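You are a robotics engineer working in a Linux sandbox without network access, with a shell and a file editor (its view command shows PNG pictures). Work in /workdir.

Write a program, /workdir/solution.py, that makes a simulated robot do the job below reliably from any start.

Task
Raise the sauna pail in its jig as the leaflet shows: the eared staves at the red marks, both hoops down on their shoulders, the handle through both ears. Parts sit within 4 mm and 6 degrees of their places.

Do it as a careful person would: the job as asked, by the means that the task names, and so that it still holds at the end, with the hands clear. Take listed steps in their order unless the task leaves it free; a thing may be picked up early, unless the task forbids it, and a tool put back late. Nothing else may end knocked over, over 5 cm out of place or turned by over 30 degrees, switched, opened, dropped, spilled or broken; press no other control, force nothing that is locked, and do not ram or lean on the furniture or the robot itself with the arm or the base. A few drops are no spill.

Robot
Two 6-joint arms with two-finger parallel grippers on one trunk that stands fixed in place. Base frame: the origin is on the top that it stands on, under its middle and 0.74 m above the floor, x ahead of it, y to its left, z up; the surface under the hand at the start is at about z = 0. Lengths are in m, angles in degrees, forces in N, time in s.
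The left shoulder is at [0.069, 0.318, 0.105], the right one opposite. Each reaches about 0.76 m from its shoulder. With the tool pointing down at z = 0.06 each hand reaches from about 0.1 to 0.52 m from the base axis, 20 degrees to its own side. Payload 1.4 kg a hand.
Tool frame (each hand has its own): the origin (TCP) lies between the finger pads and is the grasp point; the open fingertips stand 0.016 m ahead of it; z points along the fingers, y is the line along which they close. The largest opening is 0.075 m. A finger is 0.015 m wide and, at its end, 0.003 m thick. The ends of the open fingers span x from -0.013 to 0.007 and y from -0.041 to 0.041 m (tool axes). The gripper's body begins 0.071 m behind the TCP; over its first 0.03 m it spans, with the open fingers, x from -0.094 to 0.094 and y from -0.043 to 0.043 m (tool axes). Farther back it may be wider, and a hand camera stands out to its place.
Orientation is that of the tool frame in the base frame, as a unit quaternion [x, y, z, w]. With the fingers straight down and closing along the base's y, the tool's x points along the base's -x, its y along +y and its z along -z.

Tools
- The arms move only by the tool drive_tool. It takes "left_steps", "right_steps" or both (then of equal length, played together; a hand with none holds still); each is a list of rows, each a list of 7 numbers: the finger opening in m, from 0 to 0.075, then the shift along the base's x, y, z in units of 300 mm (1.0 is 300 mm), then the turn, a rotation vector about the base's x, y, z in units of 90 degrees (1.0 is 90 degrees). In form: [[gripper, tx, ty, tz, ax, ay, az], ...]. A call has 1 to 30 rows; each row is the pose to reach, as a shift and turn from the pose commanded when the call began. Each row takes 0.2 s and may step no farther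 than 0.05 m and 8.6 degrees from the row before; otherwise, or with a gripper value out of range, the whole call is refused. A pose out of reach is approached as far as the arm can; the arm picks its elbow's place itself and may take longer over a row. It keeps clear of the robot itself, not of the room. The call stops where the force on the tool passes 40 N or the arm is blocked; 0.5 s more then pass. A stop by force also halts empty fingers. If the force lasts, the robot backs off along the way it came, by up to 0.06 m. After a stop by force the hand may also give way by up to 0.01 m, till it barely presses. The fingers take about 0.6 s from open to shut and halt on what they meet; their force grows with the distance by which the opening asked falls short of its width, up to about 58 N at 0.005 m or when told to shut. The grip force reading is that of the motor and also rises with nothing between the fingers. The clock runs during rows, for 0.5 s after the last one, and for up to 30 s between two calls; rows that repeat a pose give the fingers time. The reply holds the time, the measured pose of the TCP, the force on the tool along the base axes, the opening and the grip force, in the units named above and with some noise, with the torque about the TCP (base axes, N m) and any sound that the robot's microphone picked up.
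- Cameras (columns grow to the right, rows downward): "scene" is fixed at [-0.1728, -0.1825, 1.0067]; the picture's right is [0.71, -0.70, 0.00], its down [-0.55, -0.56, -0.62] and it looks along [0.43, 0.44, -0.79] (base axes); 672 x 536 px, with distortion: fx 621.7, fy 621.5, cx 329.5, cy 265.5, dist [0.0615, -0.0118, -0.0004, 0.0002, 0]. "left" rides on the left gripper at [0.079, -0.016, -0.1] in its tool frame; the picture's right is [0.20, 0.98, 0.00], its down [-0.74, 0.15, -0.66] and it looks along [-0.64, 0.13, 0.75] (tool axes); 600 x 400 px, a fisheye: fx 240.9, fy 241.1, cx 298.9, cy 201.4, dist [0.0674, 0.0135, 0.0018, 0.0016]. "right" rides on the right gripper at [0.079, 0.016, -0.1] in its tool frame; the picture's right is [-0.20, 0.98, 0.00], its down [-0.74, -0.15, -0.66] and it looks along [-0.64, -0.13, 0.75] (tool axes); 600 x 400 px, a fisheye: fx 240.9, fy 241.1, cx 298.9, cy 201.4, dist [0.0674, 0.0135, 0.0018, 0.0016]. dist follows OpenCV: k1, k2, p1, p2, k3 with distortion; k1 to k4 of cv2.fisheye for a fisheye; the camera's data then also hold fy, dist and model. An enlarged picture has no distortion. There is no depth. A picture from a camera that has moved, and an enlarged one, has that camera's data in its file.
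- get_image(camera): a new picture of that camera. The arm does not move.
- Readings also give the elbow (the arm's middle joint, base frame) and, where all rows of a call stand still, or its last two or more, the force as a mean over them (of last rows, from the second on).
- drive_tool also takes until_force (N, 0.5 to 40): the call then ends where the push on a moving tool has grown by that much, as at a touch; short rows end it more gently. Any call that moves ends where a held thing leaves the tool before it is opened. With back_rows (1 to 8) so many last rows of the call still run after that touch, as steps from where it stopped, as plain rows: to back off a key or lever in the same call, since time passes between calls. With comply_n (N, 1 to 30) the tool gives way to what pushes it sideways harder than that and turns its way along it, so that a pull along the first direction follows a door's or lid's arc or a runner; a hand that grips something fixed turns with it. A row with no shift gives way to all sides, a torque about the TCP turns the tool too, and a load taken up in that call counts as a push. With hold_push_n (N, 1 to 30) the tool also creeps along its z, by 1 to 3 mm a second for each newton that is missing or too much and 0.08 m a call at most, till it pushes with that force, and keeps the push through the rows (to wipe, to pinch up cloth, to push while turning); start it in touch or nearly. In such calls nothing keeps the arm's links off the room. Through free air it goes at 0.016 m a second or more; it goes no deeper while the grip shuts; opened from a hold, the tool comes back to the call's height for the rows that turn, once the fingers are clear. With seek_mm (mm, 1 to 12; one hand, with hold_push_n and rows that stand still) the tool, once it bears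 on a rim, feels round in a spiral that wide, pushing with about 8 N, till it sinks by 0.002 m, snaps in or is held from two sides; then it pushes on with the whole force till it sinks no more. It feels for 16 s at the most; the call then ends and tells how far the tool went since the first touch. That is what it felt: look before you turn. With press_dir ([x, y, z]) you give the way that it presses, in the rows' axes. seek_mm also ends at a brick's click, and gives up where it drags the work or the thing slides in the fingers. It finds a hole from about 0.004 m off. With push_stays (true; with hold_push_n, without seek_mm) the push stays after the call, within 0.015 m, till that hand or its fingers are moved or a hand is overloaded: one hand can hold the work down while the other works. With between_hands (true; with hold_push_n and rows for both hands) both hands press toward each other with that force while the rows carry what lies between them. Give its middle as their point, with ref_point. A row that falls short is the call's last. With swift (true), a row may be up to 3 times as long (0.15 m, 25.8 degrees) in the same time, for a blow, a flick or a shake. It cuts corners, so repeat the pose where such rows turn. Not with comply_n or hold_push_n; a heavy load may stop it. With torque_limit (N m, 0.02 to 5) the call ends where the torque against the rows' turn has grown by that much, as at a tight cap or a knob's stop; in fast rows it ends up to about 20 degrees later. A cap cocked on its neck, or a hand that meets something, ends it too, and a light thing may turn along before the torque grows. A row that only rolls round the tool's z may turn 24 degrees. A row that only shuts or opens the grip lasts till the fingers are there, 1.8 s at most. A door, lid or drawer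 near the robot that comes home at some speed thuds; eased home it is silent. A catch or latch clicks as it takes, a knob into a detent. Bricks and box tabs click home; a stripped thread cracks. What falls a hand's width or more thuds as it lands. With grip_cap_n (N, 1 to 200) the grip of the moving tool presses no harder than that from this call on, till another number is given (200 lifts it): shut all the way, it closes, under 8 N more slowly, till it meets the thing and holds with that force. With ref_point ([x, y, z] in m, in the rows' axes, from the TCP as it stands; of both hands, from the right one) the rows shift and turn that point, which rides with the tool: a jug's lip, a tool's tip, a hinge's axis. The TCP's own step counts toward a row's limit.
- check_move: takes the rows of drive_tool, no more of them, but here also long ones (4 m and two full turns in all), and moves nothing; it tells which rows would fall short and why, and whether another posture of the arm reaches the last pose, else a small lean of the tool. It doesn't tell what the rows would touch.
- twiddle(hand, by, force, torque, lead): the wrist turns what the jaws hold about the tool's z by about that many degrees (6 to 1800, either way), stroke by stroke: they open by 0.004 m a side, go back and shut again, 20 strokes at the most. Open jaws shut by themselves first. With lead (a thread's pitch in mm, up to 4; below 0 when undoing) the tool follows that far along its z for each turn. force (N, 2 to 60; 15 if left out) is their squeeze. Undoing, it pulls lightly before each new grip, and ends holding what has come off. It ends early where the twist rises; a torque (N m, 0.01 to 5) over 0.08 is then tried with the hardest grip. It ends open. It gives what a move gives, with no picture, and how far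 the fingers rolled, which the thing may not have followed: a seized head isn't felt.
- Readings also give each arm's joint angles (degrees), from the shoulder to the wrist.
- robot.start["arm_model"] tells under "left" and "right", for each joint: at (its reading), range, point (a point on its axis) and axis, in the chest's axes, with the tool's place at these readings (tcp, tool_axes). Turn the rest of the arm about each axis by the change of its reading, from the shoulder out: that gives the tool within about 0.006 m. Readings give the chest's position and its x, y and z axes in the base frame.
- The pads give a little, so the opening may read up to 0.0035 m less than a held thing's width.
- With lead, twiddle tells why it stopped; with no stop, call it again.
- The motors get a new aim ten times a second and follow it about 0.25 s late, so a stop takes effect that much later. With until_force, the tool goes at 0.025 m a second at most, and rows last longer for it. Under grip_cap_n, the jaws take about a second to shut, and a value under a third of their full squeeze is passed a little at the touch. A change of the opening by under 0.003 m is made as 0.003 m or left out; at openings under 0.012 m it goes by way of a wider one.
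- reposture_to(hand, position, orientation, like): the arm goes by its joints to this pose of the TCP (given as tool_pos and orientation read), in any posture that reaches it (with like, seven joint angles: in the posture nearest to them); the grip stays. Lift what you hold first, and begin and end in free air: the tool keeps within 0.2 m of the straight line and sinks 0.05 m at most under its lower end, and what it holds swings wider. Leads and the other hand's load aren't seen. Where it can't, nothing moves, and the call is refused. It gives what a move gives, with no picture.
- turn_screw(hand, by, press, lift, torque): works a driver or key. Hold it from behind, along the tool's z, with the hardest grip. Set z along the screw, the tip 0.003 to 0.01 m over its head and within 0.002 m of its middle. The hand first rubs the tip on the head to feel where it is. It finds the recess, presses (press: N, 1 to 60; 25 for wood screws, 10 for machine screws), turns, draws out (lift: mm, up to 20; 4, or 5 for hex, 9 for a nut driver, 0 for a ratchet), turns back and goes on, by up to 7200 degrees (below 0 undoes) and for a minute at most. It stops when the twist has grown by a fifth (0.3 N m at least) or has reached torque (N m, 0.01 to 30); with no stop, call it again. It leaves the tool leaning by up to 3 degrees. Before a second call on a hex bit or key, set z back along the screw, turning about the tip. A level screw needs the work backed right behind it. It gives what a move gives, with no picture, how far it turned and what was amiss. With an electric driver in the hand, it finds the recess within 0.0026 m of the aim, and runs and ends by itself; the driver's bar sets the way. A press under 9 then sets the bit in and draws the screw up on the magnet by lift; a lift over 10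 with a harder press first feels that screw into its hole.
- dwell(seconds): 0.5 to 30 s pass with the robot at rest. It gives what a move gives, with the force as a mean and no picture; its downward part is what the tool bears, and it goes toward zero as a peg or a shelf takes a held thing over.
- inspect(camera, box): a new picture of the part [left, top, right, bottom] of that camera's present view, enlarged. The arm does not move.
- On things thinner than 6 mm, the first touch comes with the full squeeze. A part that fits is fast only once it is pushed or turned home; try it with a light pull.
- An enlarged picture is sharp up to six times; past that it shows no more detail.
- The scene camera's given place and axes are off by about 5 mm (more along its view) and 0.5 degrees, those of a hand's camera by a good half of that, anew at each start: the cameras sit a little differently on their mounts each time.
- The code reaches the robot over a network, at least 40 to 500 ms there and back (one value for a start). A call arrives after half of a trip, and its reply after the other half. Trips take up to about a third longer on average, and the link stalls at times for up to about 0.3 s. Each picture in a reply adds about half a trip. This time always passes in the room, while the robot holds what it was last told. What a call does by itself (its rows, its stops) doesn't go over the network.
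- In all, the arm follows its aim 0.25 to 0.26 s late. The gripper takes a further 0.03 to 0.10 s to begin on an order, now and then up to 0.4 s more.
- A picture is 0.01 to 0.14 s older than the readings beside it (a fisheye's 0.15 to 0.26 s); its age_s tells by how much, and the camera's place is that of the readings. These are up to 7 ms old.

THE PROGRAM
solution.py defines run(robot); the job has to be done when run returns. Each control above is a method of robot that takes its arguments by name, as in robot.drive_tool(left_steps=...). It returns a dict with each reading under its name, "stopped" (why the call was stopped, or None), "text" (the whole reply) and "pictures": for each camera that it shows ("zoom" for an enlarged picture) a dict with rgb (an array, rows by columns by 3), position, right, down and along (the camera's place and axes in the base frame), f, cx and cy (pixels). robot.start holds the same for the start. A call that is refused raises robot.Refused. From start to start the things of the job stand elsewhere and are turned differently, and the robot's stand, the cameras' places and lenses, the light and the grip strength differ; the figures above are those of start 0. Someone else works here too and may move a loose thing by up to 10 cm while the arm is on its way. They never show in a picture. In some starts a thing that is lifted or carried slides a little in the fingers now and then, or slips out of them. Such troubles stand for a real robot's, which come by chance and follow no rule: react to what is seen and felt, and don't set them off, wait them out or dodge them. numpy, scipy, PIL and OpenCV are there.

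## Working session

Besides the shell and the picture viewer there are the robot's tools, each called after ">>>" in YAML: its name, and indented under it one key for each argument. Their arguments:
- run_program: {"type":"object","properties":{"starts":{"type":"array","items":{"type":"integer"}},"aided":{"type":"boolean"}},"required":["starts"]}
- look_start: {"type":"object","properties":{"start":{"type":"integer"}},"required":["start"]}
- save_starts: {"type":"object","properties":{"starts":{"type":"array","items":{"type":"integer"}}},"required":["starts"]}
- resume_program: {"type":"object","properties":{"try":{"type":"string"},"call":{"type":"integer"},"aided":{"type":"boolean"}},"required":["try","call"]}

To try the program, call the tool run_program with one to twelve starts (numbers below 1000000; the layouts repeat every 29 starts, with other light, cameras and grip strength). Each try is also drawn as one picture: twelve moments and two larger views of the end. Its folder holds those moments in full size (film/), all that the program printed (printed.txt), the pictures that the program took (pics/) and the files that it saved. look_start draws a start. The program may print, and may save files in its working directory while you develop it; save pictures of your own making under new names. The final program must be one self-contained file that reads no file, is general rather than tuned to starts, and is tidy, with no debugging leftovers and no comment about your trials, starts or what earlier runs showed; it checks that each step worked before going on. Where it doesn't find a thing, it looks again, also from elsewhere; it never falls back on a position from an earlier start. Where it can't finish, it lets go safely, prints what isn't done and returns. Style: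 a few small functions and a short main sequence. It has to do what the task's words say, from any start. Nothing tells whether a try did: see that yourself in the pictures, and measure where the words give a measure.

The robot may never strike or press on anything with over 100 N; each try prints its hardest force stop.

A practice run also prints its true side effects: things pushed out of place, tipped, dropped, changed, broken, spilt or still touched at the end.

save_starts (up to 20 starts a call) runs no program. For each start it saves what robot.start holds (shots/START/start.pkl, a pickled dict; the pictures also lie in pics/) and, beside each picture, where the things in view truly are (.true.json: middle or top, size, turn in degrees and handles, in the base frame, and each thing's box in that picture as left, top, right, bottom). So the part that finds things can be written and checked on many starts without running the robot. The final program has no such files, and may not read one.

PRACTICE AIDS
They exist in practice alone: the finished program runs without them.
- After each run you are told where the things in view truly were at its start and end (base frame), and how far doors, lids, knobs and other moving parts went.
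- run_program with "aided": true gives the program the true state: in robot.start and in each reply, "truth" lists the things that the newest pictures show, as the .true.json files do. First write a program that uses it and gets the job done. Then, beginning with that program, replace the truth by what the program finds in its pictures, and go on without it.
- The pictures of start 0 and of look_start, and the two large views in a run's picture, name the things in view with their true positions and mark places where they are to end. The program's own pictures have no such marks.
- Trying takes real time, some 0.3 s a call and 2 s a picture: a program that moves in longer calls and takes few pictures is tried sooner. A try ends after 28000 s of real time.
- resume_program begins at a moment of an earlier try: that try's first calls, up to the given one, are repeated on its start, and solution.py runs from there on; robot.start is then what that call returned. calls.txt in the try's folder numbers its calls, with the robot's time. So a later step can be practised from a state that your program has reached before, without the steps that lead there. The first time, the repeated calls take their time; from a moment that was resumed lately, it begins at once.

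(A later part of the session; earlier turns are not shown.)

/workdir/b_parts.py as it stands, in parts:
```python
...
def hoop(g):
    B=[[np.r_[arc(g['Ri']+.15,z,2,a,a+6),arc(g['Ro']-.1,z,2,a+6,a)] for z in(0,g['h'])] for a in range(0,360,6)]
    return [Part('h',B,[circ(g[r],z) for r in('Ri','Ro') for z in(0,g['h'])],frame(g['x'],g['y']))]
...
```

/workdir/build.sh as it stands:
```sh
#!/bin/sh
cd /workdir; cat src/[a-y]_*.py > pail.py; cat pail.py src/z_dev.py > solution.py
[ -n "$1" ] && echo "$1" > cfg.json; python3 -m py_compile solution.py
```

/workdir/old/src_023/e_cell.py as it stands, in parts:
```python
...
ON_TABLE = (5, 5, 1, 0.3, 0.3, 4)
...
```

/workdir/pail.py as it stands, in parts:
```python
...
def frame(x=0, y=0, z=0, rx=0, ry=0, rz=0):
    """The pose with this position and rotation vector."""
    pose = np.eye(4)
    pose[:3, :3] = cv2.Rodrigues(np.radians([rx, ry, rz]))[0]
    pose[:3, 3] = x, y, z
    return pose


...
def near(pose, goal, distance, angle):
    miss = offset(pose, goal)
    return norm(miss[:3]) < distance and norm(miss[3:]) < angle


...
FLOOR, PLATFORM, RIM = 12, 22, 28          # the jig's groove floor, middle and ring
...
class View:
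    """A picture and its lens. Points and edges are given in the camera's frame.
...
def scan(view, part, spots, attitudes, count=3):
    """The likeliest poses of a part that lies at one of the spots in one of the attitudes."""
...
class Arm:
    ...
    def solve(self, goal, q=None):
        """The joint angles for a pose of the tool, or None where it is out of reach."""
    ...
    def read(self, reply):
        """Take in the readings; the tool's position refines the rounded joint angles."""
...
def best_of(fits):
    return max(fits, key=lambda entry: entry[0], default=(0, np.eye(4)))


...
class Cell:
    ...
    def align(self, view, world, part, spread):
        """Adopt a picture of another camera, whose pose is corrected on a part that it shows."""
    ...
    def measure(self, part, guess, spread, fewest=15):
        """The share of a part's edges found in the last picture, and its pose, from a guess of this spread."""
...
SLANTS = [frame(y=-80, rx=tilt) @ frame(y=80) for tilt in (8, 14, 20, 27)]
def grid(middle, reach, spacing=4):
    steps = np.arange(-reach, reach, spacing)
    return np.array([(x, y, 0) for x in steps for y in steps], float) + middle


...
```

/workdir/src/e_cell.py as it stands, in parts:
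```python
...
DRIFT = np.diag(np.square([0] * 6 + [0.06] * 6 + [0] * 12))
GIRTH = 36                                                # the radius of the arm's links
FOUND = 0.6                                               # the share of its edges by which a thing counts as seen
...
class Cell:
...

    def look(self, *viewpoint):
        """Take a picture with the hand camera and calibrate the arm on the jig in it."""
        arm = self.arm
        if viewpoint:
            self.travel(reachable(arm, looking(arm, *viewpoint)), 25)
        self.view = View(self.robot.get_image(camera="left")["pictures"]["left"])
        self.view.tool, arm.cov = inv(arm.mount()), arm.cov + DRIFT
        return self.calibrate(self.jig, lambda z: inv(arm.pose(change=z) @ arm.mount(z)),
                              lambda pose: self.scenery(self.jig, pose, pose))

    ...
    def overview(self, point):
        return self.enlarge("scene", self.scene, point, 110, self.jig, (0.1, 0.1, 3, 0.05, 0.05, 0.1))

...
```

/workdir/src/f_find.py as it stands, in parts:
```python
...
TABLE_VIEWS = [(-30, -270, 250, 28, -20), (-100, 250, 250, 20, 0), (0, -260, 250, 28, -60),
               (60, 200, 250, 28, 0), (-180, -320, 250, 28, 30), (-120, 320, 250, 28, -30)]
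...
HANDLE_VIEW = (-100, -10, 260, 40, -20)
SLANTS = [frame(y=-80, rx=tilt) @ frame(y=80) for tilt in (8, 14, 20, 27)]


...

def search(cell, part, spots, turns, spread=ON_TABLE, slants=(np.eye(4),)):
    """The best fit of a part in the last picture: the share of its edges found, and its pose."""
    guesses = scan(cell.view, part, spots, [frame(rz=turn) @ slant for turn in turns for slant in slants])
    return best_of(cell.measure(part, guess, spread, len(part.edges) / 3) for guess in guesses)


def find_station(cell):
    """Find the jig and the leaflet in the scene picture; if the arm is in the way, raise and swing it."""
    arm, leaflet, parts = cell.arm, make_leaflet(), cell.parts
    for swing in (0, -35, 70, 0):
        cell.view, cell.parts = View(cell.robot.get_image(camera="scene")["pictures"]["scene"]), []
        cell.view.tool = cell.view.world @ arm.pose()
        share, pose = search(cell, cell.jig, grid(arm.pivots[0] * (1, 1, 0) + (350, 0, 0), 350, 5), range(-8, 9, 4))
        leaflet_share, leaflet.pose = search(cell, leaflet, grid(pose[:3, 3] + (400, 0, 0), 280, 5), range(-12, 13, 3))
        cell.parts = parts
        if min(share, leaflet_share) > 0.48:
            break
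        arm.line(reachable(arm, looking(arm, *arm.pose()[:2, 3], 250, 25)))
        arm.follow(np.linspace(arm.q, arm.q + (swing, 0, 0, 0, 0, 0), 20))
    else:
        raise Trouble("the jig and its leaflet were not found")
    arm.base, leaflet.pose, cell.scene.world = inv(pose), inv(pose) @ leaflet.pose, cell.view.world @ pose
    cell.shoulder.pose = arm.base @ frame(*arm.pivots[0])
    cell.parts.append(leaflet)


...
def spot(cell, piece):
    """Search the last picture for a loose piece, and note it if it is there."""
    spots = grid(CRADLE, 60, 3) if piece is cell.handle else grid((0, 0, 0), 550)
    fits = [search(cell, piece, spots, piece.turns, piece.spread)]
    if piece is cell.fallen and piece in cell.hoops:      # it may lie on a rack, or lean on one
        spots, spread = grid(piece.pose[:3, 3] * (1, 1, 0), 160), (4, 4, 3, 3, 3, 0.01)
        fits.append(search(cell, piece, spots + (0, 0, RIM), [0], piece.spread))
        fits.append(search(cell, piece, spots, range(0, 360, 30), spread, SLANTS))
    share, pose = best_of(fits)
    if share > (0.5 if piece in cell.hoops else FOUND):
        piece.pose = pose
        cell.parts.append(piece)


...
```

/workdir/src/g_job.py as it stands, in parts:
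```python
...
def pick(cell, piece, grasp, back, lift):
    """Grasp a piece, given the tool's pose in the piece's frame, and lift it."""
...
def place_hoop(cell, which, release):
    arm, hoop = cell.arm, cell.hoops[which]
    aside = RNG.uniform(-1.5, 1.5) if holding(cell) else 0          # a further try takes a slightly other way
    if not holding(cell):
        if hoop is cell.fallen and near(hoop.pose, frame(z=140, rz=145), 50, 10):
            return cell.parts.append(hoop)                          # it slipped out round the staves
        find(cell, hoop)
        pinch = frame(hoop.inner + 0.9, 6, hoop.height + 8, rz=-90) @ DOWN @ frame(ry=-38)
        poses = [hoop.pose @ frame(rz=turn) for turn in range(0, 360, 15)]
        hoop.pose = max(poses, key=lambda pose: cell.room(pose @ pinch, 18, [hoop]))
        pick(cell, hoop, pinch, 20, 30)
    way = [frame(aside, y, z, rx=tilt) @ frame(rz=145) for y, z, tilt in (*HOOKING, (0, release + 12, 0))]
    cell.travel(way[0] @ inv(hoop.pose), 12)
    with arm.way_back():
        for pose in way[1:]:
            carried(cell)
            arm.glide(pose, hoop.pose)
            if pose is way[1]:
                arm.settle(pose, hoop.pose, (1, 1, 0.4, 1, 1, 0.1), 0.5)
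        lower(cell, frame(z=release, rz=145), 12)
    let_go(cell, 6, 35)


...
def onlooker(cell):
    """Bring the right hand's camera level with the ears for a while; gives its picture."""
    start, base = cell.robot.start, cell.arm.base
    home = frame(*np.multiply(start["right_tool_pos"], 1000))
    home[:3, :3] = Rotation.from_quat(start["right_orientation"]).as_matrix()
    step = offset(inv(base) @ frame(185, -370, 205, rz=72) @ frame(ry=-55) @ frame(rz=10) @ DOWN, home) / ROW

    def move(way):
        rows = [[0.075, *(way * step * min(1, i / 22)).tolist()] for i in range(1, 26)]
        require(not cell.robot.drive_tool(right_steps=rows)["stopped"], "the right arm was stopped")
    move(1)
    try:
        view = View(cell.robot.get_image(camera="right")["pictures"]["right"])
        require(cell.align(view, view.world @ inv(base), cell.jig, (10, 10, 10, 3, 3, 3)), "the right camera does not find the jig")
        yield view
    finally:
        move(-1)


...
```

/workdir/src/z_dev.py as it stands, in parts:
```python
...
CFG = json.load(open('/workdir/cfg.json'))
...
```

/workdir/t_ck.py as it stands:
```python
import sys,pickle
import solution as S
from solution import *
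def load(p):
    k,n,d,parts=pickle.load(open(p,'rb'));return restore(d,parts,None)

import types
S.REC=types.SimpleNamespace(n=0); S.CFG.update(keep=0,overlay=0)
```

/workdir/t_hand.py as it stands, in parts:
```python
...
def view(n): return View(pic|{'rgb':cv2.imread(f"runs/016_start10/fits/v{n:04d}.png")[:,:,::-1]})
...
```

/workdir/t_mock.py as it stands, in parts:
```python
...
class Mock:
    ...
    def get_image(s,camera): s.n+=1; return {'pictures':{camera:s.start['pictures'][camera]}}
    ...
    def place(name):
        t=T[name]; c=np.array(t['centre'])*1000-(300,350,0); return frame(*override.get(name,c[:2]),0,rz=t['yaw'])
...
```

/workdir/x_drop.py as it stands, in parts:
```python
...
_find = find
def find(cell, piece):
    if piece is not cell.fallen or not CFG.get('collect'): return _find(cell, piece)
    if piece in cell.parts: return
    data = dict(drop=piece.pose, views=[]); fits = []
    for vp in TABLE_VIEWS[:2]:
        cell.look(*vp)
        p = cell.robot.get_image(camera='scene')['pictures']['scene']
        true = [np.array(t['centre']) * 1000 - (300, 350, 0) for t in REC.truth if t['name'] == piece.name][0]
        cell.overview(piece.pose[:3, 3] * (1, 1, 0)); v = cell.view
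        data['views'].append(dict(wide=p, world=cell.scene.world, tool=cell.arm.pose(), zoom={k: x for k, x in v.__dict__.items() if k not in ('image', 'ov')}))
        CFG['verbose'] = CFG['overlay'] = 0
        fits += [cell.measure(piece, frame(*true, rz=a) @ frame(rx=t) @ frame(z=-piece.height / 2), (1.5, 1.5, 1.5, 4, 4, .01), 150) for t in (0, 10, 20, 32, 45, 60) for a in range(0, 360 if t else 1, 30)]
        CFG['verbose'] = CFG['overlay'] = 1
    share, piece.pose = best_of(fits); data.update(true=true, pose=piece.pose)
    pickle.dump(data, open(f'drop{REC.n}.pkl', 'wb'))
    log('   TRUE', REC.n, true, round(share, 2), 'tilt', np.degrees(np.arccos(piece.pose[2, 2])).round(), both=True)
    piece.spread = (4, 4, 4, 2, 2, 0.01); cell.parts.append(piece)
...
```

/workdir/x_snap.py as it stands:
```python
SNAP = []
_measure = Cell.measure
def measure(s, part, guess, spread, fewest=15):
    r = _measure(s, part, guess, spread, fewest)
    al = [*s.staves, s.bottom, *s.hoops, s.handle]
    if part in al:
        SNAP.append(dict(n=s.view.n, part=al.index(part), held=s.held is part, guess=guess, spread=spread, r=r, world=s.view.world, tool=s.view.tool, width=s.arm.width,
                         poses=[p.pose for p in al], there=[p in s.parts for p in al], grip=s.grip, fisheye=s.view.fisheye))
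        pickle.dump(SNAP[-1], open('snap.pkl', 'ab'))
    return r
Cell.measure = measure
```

View /workdir/v/a.png

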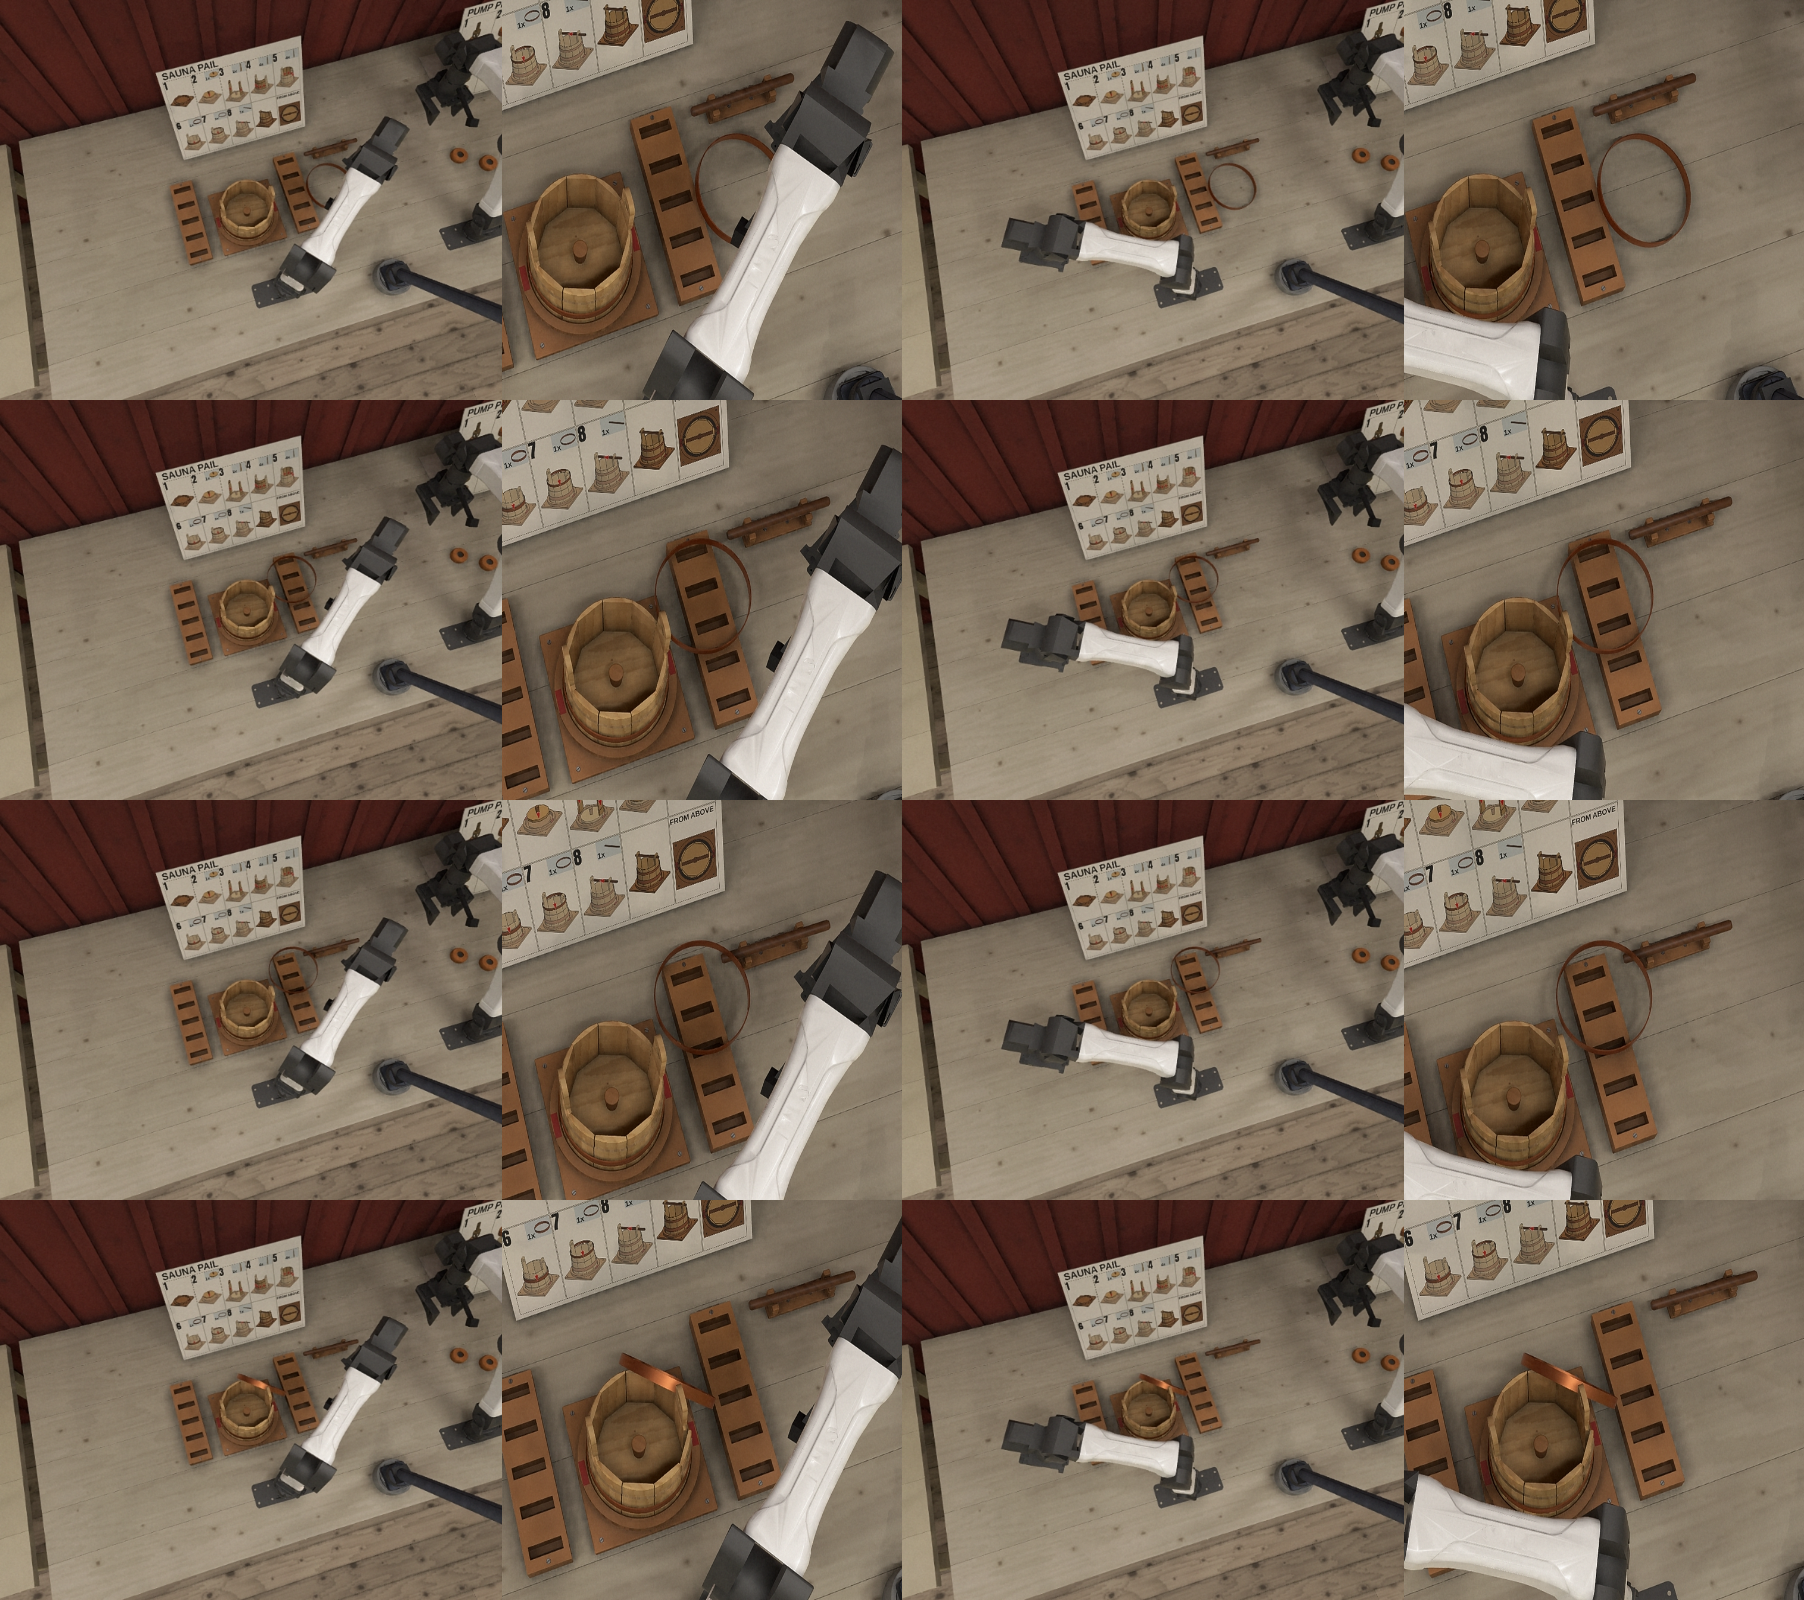

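```bash
cd /workdir && cat > t_d2.py <<'E'
from t_ck import *
import glob,time
S.CFG['verbose']=0
for f in sorted(glob.glob('runs/033_start6/drop*.pkl')):
    d=pickle.load(open(f,'rb'))
    for v in d['views']:
        cell=load('runs/031_start6/ck15.pkl'); hoop=cell.hoops[1]
        if hoop in cell.parts: cell.parts.remove(hoop)
        cell.arm.q=cell.arm.solve(v['tool'])
        t=time.time()
        w=View(v['wide']); ok=cell.align(w,v['world'],cell.jig,(0.1,0.1,3,.05,.05,.1))
        spots=grid((30,0,0),340)
        level=scan(w,hoop,np.r_[grid((0,0,0),550),spots+(0,0,RIM)],[np.eye(4)])
        sl=scan(w,hoop,spots,[frame(rz=a)@s for a in range(0,360,30) for s in SLANTS])
        print(f,ok,round(time.time()-t,1),'true',d['pose'][:3,3],d['pose'][:3,2])
        z=View.__new__(View); z.__dict__.update(v['zoom']); z.image=cv2.GaussianBlur(z.rgb.astype(np.float32)+25,(0,0),.7)
        for g in level+sl:
            cell.view=w; sh,p=cell.measure(hoop,g,(4,4,3,3,3,.01),len(hoop.edges)/3)
            cell.view=z; sh2,p2=cell.measure(hoop,p,(3,3,3,3,3,.01),len(hoop.edges)/3)
            print('   ',g[:3,3],g[:3,2],'|',round(sh,2),p[:3,3],p[:3,2],'|',round(sh2,2),p2[:3,3],p2[:3,2])
E
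python3 t_d2.py
```

```text
runs/033_start6/drop514.pkl True 12.1 true [  16.49 -278.38   11.89] [ 0.   -0.2   0.98]
    [ 30. -12.  28.] [0. 0. 1.] | 0 [ 30. -12.  28.] [0. 0. 1.] | 0 [ 30. -12.  28.] [0. 0. 1.]
    [ 42. -14.   0.] [0. 0. 1.] | 0 [ 42. -14.   0.] [0. 0. 1.] | 0 [ 42. -14.   0.] [0. 0. 1.]
    [2. 2. 0.] [0. 0. 1.] | 0 [2. 2. 0.] [0. 0. 1.] | 0 [2. 2. 0.] [0. 0. 1.]
    [ 37.33 -12.39  11.13] [-0.12 -0.07  0.99] | 0 [ 37.33 -12.39  11.13] [-0.12 -0.07  0.99] | 0 [ 37.33 -12.39  11.13] [-0.12 -0.07  0.99]
    [-1.61  0.67 11.13] [0.07 0.12 0.99] | 0 [-1.61  0.67 11.13] [0.07 0.12 0.99] | 0 [-1.61  0.67 11.13] [0.07 0.12 0.99]
runs/033_start6/drop514.pkl True 11.4 true [  16.49 -278.38   11.89] [ 0.   -0.2   0.98]
    [  18. -282.    0.] [0. 0. 1.] | 0.84 [  19.62 -282.16    0.6 ] [-0.01 -0.18  0.98] | 0.73 [  18.6 -280.7    4.6] [-0.   -0.18  0.98]
    [  10. -272.   28.] [0. 0. 1.] | 0.83 [  10.97 -270.11   26.85] [-0.02 -0.13  0.99] | 0.59 [  13.09 -275.47   22.07] [ 0.01 -0.21  0.98]
    [ 30. -12.  28.] [0. 0. 1.] | 0 [ 30. -12.  28.] [0. 0. 1.] | 0 [ 30. -12.  28.] [0. 0. 1.]
    [  14.   -274.38   19.35] [ 0.   -0.24  0.97] | 0.88 [  14.83 -276.2    18.45] [ 0.   -0.21  0.98] | 0.72 [  16.66 -278.53   11.38] [ 0.   -0.2   0.98]
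    [ 33.22 -16.    11.13] [-0.14  0.    0.99] | 0 [ 33.22 -16.    11.13] [-0.14  0.    0.99] | 0 [ 33.22 -16.    11.13] [-0.14  0.    0.99]
    [ 2.    7.22 11.13] [ 0.   -0.14  0.99] | 0 [ 2.    7.22 11.13] [ 0.   -0.14  0.99] | 0 [ 2.    7.22 11.13] [ 0.   -0.14  0.99]
runs/033_start6/drop542.pkl True 11.7 true [  69.36 -166.75   27.17] [ 0.01 -0.02  1.  ]
    [ 30. -12.  28.] [0. 0. 1.] | 0 [ 30. -12.  28.] [0. 0. 1.] | 0 [ 30. -12.  28.] [0. 0. 1.]
    [ 42. -14.   0.] [0. 0. 1.] | 0 [ 42. -14.   0.] [0. 0. 1.] | 0 [ 42. -14.   0.] [0. 0. 1.]
    [  70. -168.   28.] [0. 0. 1.] | 0.81 [  68.74 -167.29   27.81] [-0.01 -0.04  1.  ] | 0.69 [  70.72 -167.67   23.27] [ 0.   -0.01  1.  ]
    [ 31.94 -14.81  19.35] [-0.21  0.12  0.97] | 0 [ 31.94 -14.81  19.35] [-0.21  0.12  0.97] | 0 [ 31.94 -14.81  19.35] [-0.21  0.12  0.97]
    [  73.33 -172.39   11.13] [-0.12 -0.07  0.99] | 0.83 [  73.69 -171.48   12.31] [-0.08 -0.05  1.  ] | 0.72 [  72.65 -169.     17.63] [-0.01 -0.    1.  ]
    [-1.33  4.39 11.13] [0.12 0.07 0.99] | 0 [-1.33  4.39 11.13] [0.12 0.07 0.99] | 0 [-1.33  4.39 11.13] [0.12 0.07 0.99]
runs/033_start6/drop542.pkl True 11.6 true [  69.36 -166.75   27.17] [ 0.01 -0.02  1.  ]
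    [30. -8. 28.] [0. 0. 1.] | 0 [30. -8. 28.] [0. 0. 1.] | 0 [30. -8. 28.] [0. 0. 1.]
    [ 42. -10.   0.] [0. 0. 1.] | 0 [ 42. -10.   0.] [0. 0. 1.] | 0 [ 42. -10.   0.] [0. 0. 1.]
    [  70. -168.   28.] [0. 0. 1.] | 0.82 [  68.68 -167.43   27.55] [-0.01 -0.05  1.  ] | 0.72 [  70.72 -167.65   23.22] [ 0.   -0.01  1.  ]
    [ 37.33 -11.61  11.13] [-0.12  0.07  0.99] | 0 [ 37.33 -11.61  11.13] [-0.12  0.07  0.99] | 0 [ 37.33 -11.61  11.13] [-0.12  0.07  0.99]
    [  77.33 -171.61   11.13] [-0.12  0.07  0.99] | 0.84 [  74.21 -171.76   10.96] [-0.06 -0.04  1.  ] | 0.74 [  72.91 -169.17   16.89] [-0.01 -0.    1.  ]
    [-1.22 -4.   11.13] [ 0.14 -0.    0.99] | 0 [-1.22 -4.   11.13] [ 0.14 -0.    0.99] | 0 [-1.22 -4.   11.13] [ 0.14 -0.    0.99]
runs/033_start6/drop567.pkl True 12.5 true [  97.12 -181.87   27.02] [ 0.01 -0.    1.  ]
    [ 30. -12.  28.] [0. 0. 1.] | 0 [ 30. -12.  28.] [0. 0. 1.] | 0 [ 30. -12.  28.] [0. 0. 1.]
    [ 42. -14.   0.] [0. 0. 1.] | 0 [ 42. -14.   0.] [0. 0. 1.] | 0 [ 42. -14.   0.] [0. 0. 1.]
    [  94. -180.   28.] [0. 0. 1.] | 0.68 [  94.17 -179.87   30.1 ] [-0.06  0.04  1.  ] | 0.78 [  98.14 -182.52   24.3 ] [0. 0. 1.]
    [ 31.62 -12.    19.35] [-0.24  0.    0.97] | 0 [ 31.62 -12.    19.35] [-0.24  0.    0.97] | 0 [ 31.62 -12.    19.35] [-0.24  0.    0.97]
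    [ 101.22 -184.     11.13] [-0.14  0.    0.99] | 0.68 [ 100.57 -183.72   14.05] [-0.1   0.07  0.99] | 0.78 [ 100.3  -184.01   18.34] [-0.01  0.01  1.  ]
    [ 2.39  3.33 11.13] [ 0.07 -0.12  0.99] | 0 [ 2.39  3.33 11.13] [ 0.07 -0.12  0.99] | 0 [ 2.39  3.33 11.13] [ 0.07 -0.12  0.99]
runs/033_start6/drop567.pkl True 13.0 true [  97.12 -181.87   27.02] [ 0.01 -0.    1.  ]
    [30. -8. 28.] [0. 0. 1.] | 0 [30. -8. 28.] [0. 0. 1.] | 0 [30. -8. 28.] [0. 0. 1.]
    [  98. -184.   28.] [0. 0. 1.] | 0.68 [  94.46 -180.16   29.28] [-0.06  0.04  1.  ] | 0.77 [  98.31 -182.65   23.84] [0. 0. 1.]
    [ 42. -10.   0.] [0. 0. 1.] | 0 [ 42. -10.   0.] [0. 0. 1.] | 0 [ 42. -10.   0.] [0. 0. 1.]
    [  99.94 -182.81   19.35] [-0.21  0.12  0.97] | 0.61 [  99.76 -182.84   20.5 ] [-0.25  0.1   0.96] | 0.5 [ 101.7  -184.56   18.33] [-0.26  0.13  0.96]
    [37.61 -7.33 11.13] [-0.07  0.12  0.99] | 0 [37.61 -7.33 11.13] [-0.07  0.12  0.99] | 0 [37.61 -7.33 11.13] [-0.07  0.12  0.99]
    [-3.19  5.94 19.35] [-0.12 -0.21  0.97] | 0 [-3.19  5.94 19.35] [-0.12 -0.21  0.97] | 0 [-3.19  5.94 19.35] [-0.12 -0.21  0.97]
runs/033_start6/drop592.pkl True 13.7 true [ 54.97 -59.59  83.6 ] [ 0.72 -0.59  0.36]
    [2. 2. 0.] [0. 0. 1.] | 0 [2. 2. 0.] [0. 0. 1.] | 0 [2. 2. 0.] [0. 0. 1.]
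    [-10.   4.  28.] [0. 0. 1.] | 0 [-0.31 -0.5  26.32] [ 0.11 -0.02  0.99] | 0 [-0.31 -0.5  26.32] [ 0.11 -0.02  0.99]
    [ 38. -16.  28.] [0. 0. 1.] | 0 [ 33.01 -16.75  27.56] [-0.03  0.16  0.99] | 0 [ 33.01 -16.75  27.56] [-0.03  0.16  0.99]
    [ 33.28 -12.    36.32] [-0.45  0.    0.89] | 0 [ 33.28 -12.    36.32] [-0.45  0.    0.89] | 0 [ 33.28 -12.    36.32] [-0.45  0.    0.89]
    [-1.22  4.   11.13] [ 0.14 -0.    0.99] | 0 [-1.22  4.   11.13] [ 0.14 -0.    0.99] | 0 [-1.22  4.   11.13] [ 0.14 -0.    0.99]
runs/033_start6/drop592.pkl True 13.8 true [ 54.97 -59.59  83.6 ] [ 0.72 -0.59  0.36]
    [2. 6. 0.] [0. 0. 1.] | 0 [2. 6. 0.] [0. 0. 1.] | 0 [2. 6. 0.] [0. 0. 1.]
    [-10.   0.  28.] [0. 0. 1.] | 0 [-1.33  2.73 26.84] [-0.02  0.03  1.  ] | 0 [-1.33  2.73 26.84] [-0.02  0.03  1.  ]
    [38. -6.  0.] [0. 0. 1.] | 0 [38. -6.  0.] [0. 0. 1.] | 0 [38. -6.  0.] [0. 0. 1.]
    [-5.61 -0.67 11.13] [ 0.07 -0.12  0.99] | 0 [-5.61 -0.67 11.13] [ 0.07 -0.12  0.99] | 0 [-5.61 -0.67 11.13] [ 0.07 -0.12  0.99]
    [36.81 -9.94 19.35] [-0.12  0.21  0.97] | 0 [36.81 -9.94 19.35] [-0.12  0.21  0.97] | 0 [36.81 -9.94 19.35] [-0.12  0.21  0.97]
```

```bash
cd /workdir && grep -H "SLID\|TROUBLE" runs/03[01]_start*/log.txt | sed 's/runs\///; s/\/log.txt://' | cut -c1-150
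```

```text
030_start0   TROUBLE at call 84: a pose is out of reach
030_start0   TROUBLE at call 104: the eared stave is lost
030_start0   TROUBLE at call 105: the eared stave is lost
030_start10   TROUBLE at call 59: the bottom is off its seat
030_start10   SLID at call 452 narrow hoop [-0.03  1.03  0.39  0.77  4.4  -1.97]
030_start10   SLID at call 480 narrow hoop [ 0.54  0.46 -2.24  2.48  7.35 -3.31]
030_start10   TROUBLE at call 485: the way is blocked
030_start12   SLID at call 28 bottom [ 1.69 -1.76 -5.1   1.31 -2.85  2.86]
030_start12   TROUBLE at call 446: the way is blocked
030_start14   TROUBLE at call 247: the plain stave is lost
030_start14   TROUBLE at call 248: the plain stave is lost
030_start14   TROUBLE at call 249: the plain stave is lost
030_start2   TROUBLE at call 450: the way is blocked
030_start2   TROUBLE at call 472: the way is blocked
030_start2   TROUBLE at call 494: the way is blocked
030_start2   TROUBLE at call 517: the way is blocked
030_start22   SLID at call 282 plain stave [-0.7   0.16  1.22 -0.35 -1.1   0.35]
030_start22   TROUBLE at call 282: the plain stave is not over its place
030_start22   TROUBLE at call 308: the plain stave is off its seat
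030_start22   TROUBLE at call 313: the plain stave is lost
030_start3   SLID at call 28 bottom [ 6.86 -0.74 10.59 -1.42  0.62 -4.58]
030_start3   TROUBLE at call 101: the way is blocked
030_start3   TROUBLE at call 108: the way is blocked
030_start3   TROUBLE at call 115: the way is blocked
030_start3   TROUBLE at call 122: the way is blocked
030_start3   TROUBLE at call 129: the way is blocked
030_start3   TROUBLE at call 154: the way is blocked
030_start3   TROUBLE at call 165: the way is blocked
030_start3   TROUBLE at call 170: the way is blocked
030_start5   TROUBLE at call 101: the eared stave does not go down
030_start5   TROUBLE at call 117: the eared stave does not go down
030_start5   TROUBLE at call 133: the eared stave does not go down
030_start5   TROUBLE at call 151: the eared stave does not go down
030_start5   TROUBLE at call 170: the way is blocked
030_start5   TROUBLE at call 180: the way is blocked
030_start5   TROUBLE at call 196: the way is blocked
030_start5   TROUBLE at call 214: the way is blocked
030_start6   TROUBLE at call 454: the way is blocked
030_start6   TROUBLE at call 479: the way is blocked
030_start6   SLID at call 547 handle [-3.08  0.28  2.82 -0.01 -1.32  0.7 ]
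030_start9   TROUBLE at call 226: the plain stave does not go down
030_start9   TROUBLE at call 285: the plain stave does not go down
030_start9   TROUBLE at call 309: the plain stave does not go down
030_start9   TROUBLE at call 325: the plain stave does not go down
030_start9   TROUBLE at call 338: the plain stave does not go down
030_start9   TROUBLE at call 351: the way is blocked
030_start9   TROUBLE at call 363: the way is blocked
030_start9   TROUBLE at call 375: the way is blocked
030_start9   TROUBLE at call 383: the way is blocked
031_start0   SLID at call 31 bottom [ 0.84  0.95 -5.32  1.09  4.07  3.02]
031_start0   SLID at call 78 eared stave [ 0.59 -0.16  1.56 -0.97 -0.5  -0.05]
031_start0   SLID at call 165 plain stave [ 4.68 -0.67  3.56 -0.6   0.16  0.54]
031_start0   SLID at call 380 plain stave [-0.59 -0.76  4.15 -0.13 -0.57 -0.43]
031_start10   TROUBLE at call 66: the bottom is off its seat
031_start10   TROUBLE at call 152: the way is blocked
031_start10   TROUBLE at call 160: the way is blocked
031_start10   TROUBLE at call 168: the way is blocked
031_start10   TROUBLE at call 176: the way is blocked
031_start10   TROUBLE at call 185: the way is blocked
031_start10   SLID at call 189 eared stave [11.98 -0.3  -0.74  1.45 -6.55 -2.1 ]
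031_start11   SLID at call 320 plain stave [ 0.49  0.32  3.73 -2.08  1.79 -0.8 ]
031_start11   SLID at call 398 plain stave [ 0.73 -0.49 -1.31 -0.2  -0.08  0.37]
031_start11   TROUBLE at call 498: the way is blocked
031_start12   SLID at call 230 plain stave [-1.3  -0.41  6.41 -3.76  1.97 -0.61]
031_start12   TROUBLE at call 258: the plain stave is off its seat
031_start12   TROUBLE at call 264: the plain stave is lost
031_start12   TROUBLE at call 265: the plain stave is lost
031_start14   SLID at call 222 plain stave [-0.8   0.14  0.55  0.29  0.57 -0.06]
031_start14   SLID at call 716 handle [-2.97  0.64  2.67 -0.01 -0.23  0.31]
031_start2   TROUBLE at call 30: the way is blocked
031_start2   TROUBLE at call 566: the way is blocked
031_start22   SLID at call 30 bottom [-1.77  0.79  0.26  0.31 -4.27  1.32]
031_start22   TROUBLE at call 287: the plain stave is off its seat
031_start3   TROUBLE at call 32: the way is blocked
031_start3   SLID at call 74 bottom [-1.44  0.38 -0.13 -0.22  0.1   0.24]
031_start3   SLID at call 648 handle [-0.98 -2.17  1.26 -0.04  3.6   1.91]
031_start5   SLID at call 63 eared stave [ 2.04 -0.05  3.63 -0.25  0.38  0.16]
031_start5   SLID at call 279 plain stave [-0.54  0.05 -1.05 -1.21 -0.03  2.72]
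031_start5   SLID at call 735 handle [-5.57 -0.69  4.44  0.01  1.07  1.86]
031_start6   SLID at call 300 plain stave [ 1.28 -0.3   2.88 -0.27 -0.17 -1.43]
031_start6   TROUBLE at call 398: the arm was stopped: stopped in row 9 (left hand): the held thing left the tool; the commanded pose is now the measu
031_start6   TROUBLE at call 501: the arm was stopped: stopped in row 30 (left hand): the held thing left the tool; the commanded pose is now the meas
031_start6   TROUBLE at call 515: the narrow hoop was not found
031_start6   TROUBLE at call 531: the narrow hoop was not found
031_start6   TROUBLE at call 547: the narrow hoop was not found
031_start7   TROUBLE at call 561: the way is blocked
031_start7   TROUBLE at call 662: the way is blocked
031_start7   TROUBLE at call 756: the way is blocked
031_start7   SLID at call 792 broad hoop [-1.89 -0.49 -0.3  -0.67  5.07  0.26]
031_start7   TROUBLE at call 915: the way is blocked
031_start7   SLID at call 996 handle [-3.76  0.53  3.09 -0.02 -1.25  0.79]
031_start9   SLID at call 63 eared stave [ 5.5  -0.02 10.93 -0.27 -3.87  0.34]
031_start9   SLID at call 115 eared stave [ 4.53  0.42  6.44  0.01 -1.56 -0.  ]
031_start9   SLID at call 123 eared stave [-0.52  0.15 -0.82  0.06  1.32 -0.24]
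031_start9   SLID at call 330 plain stave [-0.04  0.18  5.31 -0.61  1.44 -1.06]
031_start9   SLID at call 531 narrow hoop [ 0.26 -0.2   1.85  0.07 -1.22 -0.36]
031_start9   SLID at call 613 handle [-4.72 -0.46  5.03  0.08  2.02  0.74]
```

```bash
cd /workdir && cat > t_d3.py <<'E'
from t_ck import *
import glob,time
S.CFG['verbose']=0
for f in sorted(glob.glob('runs/033_start6/drop*.pkl')):
    d=pickle.load(open(f,'rb'))
    for v in d['views']:
        cell=load('runs/031_start6/ck15.pkl'); hoop=cell.hoops[1]
        if hoop in cell.parts: cell.parts.remove(hoop)
        cell.arm.q=cell.arm.solve(v['tool'])
        t=time.time()
        w=View(v['wide']); ok=cell.align(w,v['world'],cell.jig,(0.1,0.1,3,.05,.05,.1))
        spots=grid(d['drop'][:3,3]*(1,1,0),200); spots=spots[norm(spots,axis=1)>110]
        print(f,ok,'true',d['pose'][:3,3],d['pose'][:3,2])
        for att,spread in (([np.eye(4),frame(z=RIM)],hoop.spread),([frame(rz=a)@frame(y=-80,rx=t)@frame(y=80) for a in range(0,360,20) for t in (5,10,15,21,28)],(4,4,1,2,2,.01))):
            sh,p=best_of(cell.measure(hoop,g,spread,len(hoop.edges)/3) for g in scan(w,hoop,spots,att))
            print('   ',round(sh,2),p[:3,3],p[:3,2],round(time.time()-t,1))
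E
python3 t_d3.py
```

```text
runs/033_start6/drop514.pkl True true [  16.49 -278.38   11.89] [ 0.   -0.2   0.98]
    0.49 [  20.2  -279.93   -0.18] [ 0. -0.  1.] 0.8
    0.55 [  17.89 -281.25    6.89] [ 0.   -0.15  0.99] 8.1
runs/033_start6/drop514.pkl True true [  16.49 -278.38   11.89] [ 0.   -0.2   0.98]
    0.49 [  17.04 -280.55   -0.18] [-0. -0.  1.] 0.7
    0.86 [  18.08 -279.97    6.95] [ 0.   -0.19  0.98] 8.2
runs/033_start6/drop542.pkl True true [  69.36 -166.75   27.17] [ 0.01 -0.02  1.  ]
    0.79 [  68.97 -166.63   27.93] [ 0. -0.  1.] 0.8
    0.85 [  75.22 -172.87    6.93] [-0.07 -0.04  1.  ] 7.5
runs/033_start6/drop542.pkl True true [  69.36 -166.75   27.17] [ 0.01 -0.02  1.  ]
    0.77 [  68.87 -166.65   27.86] [ 0. -0.  1.] 0.8
    0.8 [  73.06 -170.96   13.32] [-0.1  -0.04  0.99] 7.6
runs/033_start6/drop567.pkl True true [  97.12 -181.87   27.02] [ 0.01 -0.    1.  ]
    0.8 [  96.89 -181.82   27.93] [ 0. -0.  1.] 0.8
    0.76 [ 104.51 -185.14    7.02] [-0.03  0.11  0.99] 7.9
runs/033_start6/drop567.pkl True true [  97.12 -181.87   27.02] [ 0.01 -0.    1.  ]
    0.79 [  96.91 -181.83   27.93] [ 0. -0.  1.] 0.7
    0.69 [ 100.32 -184.26   13.89] [-0.13  0.08  0.99] 7.5
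runs/033_start6/drop592.pkl True true [ 54.97 -59.59  83.6 ] [ 0.72 -0.59  0.36]
    0.38 [ -40.06 -148.95   27.94] [0. 0. 1.] 0.7
    0.38 [  70.03 -272.74   28.92] [-0.16 -0.3   0.94] 6.9
runs/033_start6/drop592.pkl True true [ 54.97 -59.59  83.6 ] [ 0.72 -0.59  0.36]
    0.29 [-126.71  -24.1    28.01] [-0.  0.  1.] 0.7
    0.36 [ -37.31 -152.92   29.44] [ 0.19 -0.35  0.92] 6.9
```

```bash
cd /workdir && cp -r src old/src_033 && python3 - <<'E'
import re
p='src/f_find.py'; s=open(p).read()
s=s.replace('''SLANTS = [frame(y=-80, rx=tilt) @ frame(y=80) for tilt in (8, 14, 20, 27)]
''','''SLANTS = [frame(rz=turn) @ frame(y=-80, rx=tilt) @ frame(y=80) for turn in range(0, 360, 20) for tilt in (9, 15, 21, 28)]
''')
s=s.replace('''def search(cell, part, spots, turns, spread=ON_TABLE, slants=(np.eye(4),)):
    """The best fit of a part in the last picture: the share of its edges found, and its pose."""
    guesses = scan(cell.view, part, spots, [frame(rz=turn) @ slant for turn in turns for slant in slants])
''','''def turned(angles):
    return [frame(rz=angle) for angle in angles]


def search(cell, part, spots, attitudes, spread=ON_TABLE):
    """The best fit of a part in the last picture: the share of its edges found, and its pose."""
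    guesses = scan(cell.view, part, spots, attitudes)
''')
s=s.replace('''        cell.view, cell.parts = View(cell.robot.get_image(camera="scene")["pictures"]["scene"]), []
        cell.view.tool = cell.view.world @ arm.pose()
        share, pose = search(cell, cell.jig, grid(arm.pivots[0] * (1, 1, 0) + (350, 0, 0), 350, 5), range(-8, 9, 4))
        leaflet_share, leaflet.pose = search(cell, leaflet, grid(pose[:3, 3] + (400, 0, 0), 280, 5), range(-12, 13, 3))
''','''        cell.view, cell.parts = cell.picture("scene"), []
        cell.view.tool = cell.view.world @ arm.pose()
        share, pose = search(cell, cell.jig, grid(arm.pivots[0] * (1, 1, 0) + (350, 0, 0), 350, 5), turned(range(-8, 9, 4)))
        leaflet_share, leaflet.pose = search(cell, leaflet, grid(pose[:3, 3] + (400, 0, 0), 280, 5), turned(range(-12, 13, 3)))
''')
a=s.index('    fits = [search(cell, piece, spots, piece.turns'); b=s.index('    if share > (0.5 if piece in cell.hoops')
s=s[:a]+'    share, pose = search(cell, piece, spots, turned(piece.turns), piece.spread)\n'+s[b:]
s=s.replace('''def find(cell, piece):''','''def spot_fallen(cell, hoop):
    """Search scene pictures for a fallen hoop, which may lie on a rack or lean on something."""
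    spots = grid(hoop.pose[:3, 3] * (1, 1, 0), 200)
    spots, hoop.spread = spots[norm(spots, axis=1) > 110], (4, 4, 4, 2, 2, 0.01)
    for viewpoint in sorted(TABLE_VIEWS[:2], key=lambda place: place[1] * hoop.pose[1, 3]):
        cell.look(*viewpoint)
        cell.align(cell.picture("scene"), cell.scene.world, cell.jig, SCENE_PLAY)
        for attitudes, tilt in (([frame(), frame(z=RIM)], 0.3), (SLANTS, 2)):
            share, pose = search(cell, hoop, spots, attitudes, (4, 4, 1, tilt, tilt, 0.01))
            if share > FOUND:
                hoop.pose = pose
                return cell.parts.append(hoop)


def find(cell, piece):''')
open(p,'w').write(s)
p='src/e_cell.py'; s=open(p).read()
s=s.replace('''GIRTH = 36  ''','''SCENE_PLAY = (0.1, 0.1, 3, 0.05, 0.05, 0.1)               # the doubt about the scene camera's pose
GIRTH = 36  ''')
s=s.replace('110, self.jig, (0.1, 0.1, 3, 0.05, 0.05, 0.1))','110, self.jig, SCENE_PLAY)')
s=s.replace('''    def look(self, *viewpoint):''','''    def picture(self, camera):
        return View(self.robot.get_image(camera=camera)["pictures"][camera])

    def look(self, *viewpoint):''')
s=s.replace('''View(self.robot.get_image(camera="left")["pictures"]["left"])''','self.picture("left")')
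open(p,'w').write(s)
p='src/g_job.py'; s=open(p).read()
s=s.replace('''View(cell.robot.get_image(camera="right")["pictures"]["right"])''','cell.picture("right")')
s=s.replace('''        if hoop is cell.fallen and near(hoop.pose, frame(z=140, rz=145), 50, 10):
            return cell.parts.append(hoop)                          # it slipped out round the staves
''','''        if hoop is cell.fallen and hoop not in cell.parts:
            if norm(hoop.pose[:2, 3]) < 25:
                return cell.parts.append(hoop)                      # it slipped out over the staves
            spot_fallen(cell, hoop)
''')
s=s.replace('pick(cell, hoop, pinch, 20, 30)','pick(cell, hoop, pinch, 25, 30)')
open(p,'w').write(s)
E
./build.sh '{"keep":0,"extra":"/workdir/x_drop.py","resume":"/workdir/runs/031_start6/ck15.pkl","drops":[300,225,200,160],"stop":17}'; cat t_m2.py | head -70; (time python3 t_m2.py 6) 2>&1 | tail -30
```

```text
from t_mock import *
import cProfile,pstats
_p=S.persist
def persist(cell,step,*a):
    t=time.time(); r=_p(cell,step,*a); print(step.__name__,a,r,round(time.time()-t,1),flush=True); return r
S.persist=persist
go(int(sys.argv[1]))
  bottom at [186. 341.] lean 40.0 room -0.11
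place_bottom () True 4.0
place_stave (4, 90, -1, 38, 4, 145) True 13.0
place_stave (9, 270, 1, 45, 8, 145) True 3.9
place_stave (0, 126, -1, 40, -7, 122) True 1.0
place_stave (6, 234, 1, 42, -9, 123) True 1.5
place_stave (5, 198, -1, -5, 0, 113) True 6.3
place_stave (2, 162, -1, 25, -5, 123) True 2.0
place_stave (1, 54, -1, 0, -8, 119) True 1.3
place_stave (3, 18, -1, 15, 0, 113) True 1.6
place_stave (7, 306, 1, 0, 0, 119) True 1.3
place_stave (8, 342, 1, 25, -5, 123) True 2.1
place_hoop (0, 95.5) True 3.0
seat_hoop (0, 44) True 0.8
place_hoop (1, 130.5) True 2.3
seat_hoop (1, 104) True 0.7
place_handle () True 1.1
Trouble: the handle does not lie midway in upright ears
Trouble: the handle does not lie midway in upright ears
Trouble: the handle does not lie midway in upright ears
Trouble: the handle does not lie midway in upright ears
Trouble: the handle does not lie midway in upright ears
true_handle () False 8.5
FAILED 6 its centring
put_back () True 0.0
start 6 calls 988 rows 4362 time 56

real	0m56.093s
user	0m56.131s
sys	0m0.132s
```

>>> resume_program:
  try: "031_start6"
  call: 481

```text
start 6: the program ran to its end; ended at 1107 s after 163 calls; force stops 0; side effects: none; picture: runs/034_start6/film.png
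truly, at the start (base frame, m): pail bottom middle [0.486, 0.691, 0.025], turned -78.0 degrees; plain stave middle [0.226, 0.52, 0.069], turned -90.0 degrees; plain stave middle [0.278, 0.52, 0.069], turned -90.0 degrees; plain stave middle [0.33, 0.52, 0.069], turned -90.0 degrees; plain stave middle [0.382, 0.52, 0.069], turned -90.0 degrees; eared stave middle [0.434, 0.52, 0.1], turned -90.0 degrees; plain stave middle [0.226, 0.18, 0.069], turned -90.0 degrees; plain stave middle [0.278, 0.18, 0.069], turned -90.0 degrees; plain stave middle [0.33, 0.18, 0.069], turned -90.0 degrees; plain stave middle [0.382, 0.18, 0.069], turned -90.0 degrees; eared stave middle [0.434, 0.18, 0.1], turned -90.0 degrees; broad hoop middle [0.278, 0.715, 0.011], turned -75.0 degrees; narrow hoop middle [0.179, 0.033, 0.007], turned -99.0 degrees; pail handle middle [0.44, 0.025, 0.027], turned -90.0 degrees; new leather middle [0.3, -0.365, 0.008], turned -90.0 degrees; new leather middle [0.25, -0.44, 0.008], turned -90.0 degrees
truly, at the end (base frame, m): pail bottom middle [0.3, 0.349, 0.047], turned -90.0 degrees; plain stave middle [0.257, 0.41, 0.075], turned -144.0 degrees; plain stave middle [0.343, 0.409, 0.075], turned 144.0 degrees; plain stave middle [0.23, 0.373, 0.075], turned -109.0 degrees; plain stave middle [0.37, 0.373, 0.075], turned 108.0 degrees; eared stave middle [0.3, 0.423, 0.106], turned 180.0 degrees; plain stave middle [0.23, 0.326, 0.075], turned -72.0 degrees; plain stave middle [0.257, 0.29, 0.075], turned -36.0 degrees; plain stave middle [0.343, 0.29, 0.075], turned 36.0 degrees; plain stave middle [0.37, 0.327, 0.075], turned 72.0 degrees; eared stave middle [0.3, 0.276, 0.106], turned 0.0 degrees; broad hoop middle [0.3, 0.35, 0.055],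 turned -61.0 degrees; narrow hoop middle [0.299, 0.35, 0.111], turned 139.0 degrees; pail handle middle [0.44, 0.025, 0.027], turned -90.0 degrees; new leather middle [0.3, -0.365, 0.008], turned -90.0 degrees; new leather middle [0.25, -0.44, 0.008], turned -90.0 degrees
   DROP 300 at call 502 [ -24.93 -299.37  101.52]
Trouble: dropped
   DROP 225 at call 526 [  18.06 -226.16  167.88]
Trouble: dropped
   !! 547 stopped in row 12 (left hand): the held thing left the tool; the commanded pose is now the measured one []
   TROUBLE at call 547: the arm was stopped: stopped in row 12 (left hand): the held thing left the tool; the commanded pose is now the measured one
   DROP 200 at call 547 [  18.17 -280.4   111.7 ]
Trouble: dropped
   DROP 160 at call 567 [  88.3  -135.47  200.  ]
   !! 568 None ['heard: thud']
Trouble: dropped
   SLID at call 589 narrow hoop [ 0.46 -0.19  4.15 -1.29 -0.69  0.07]
== end: call 644, 604s cpu 49 15:481 16:642
```

```bash
cd /workdir && ./build.sh '{"keep":0,"extra":"/workdir/x_snap.py"}' && cp -r src old/src_035 && df -h /workdir | tail -1
```

```text
/dev/vda        252G  5.5G   76G   7% /
```

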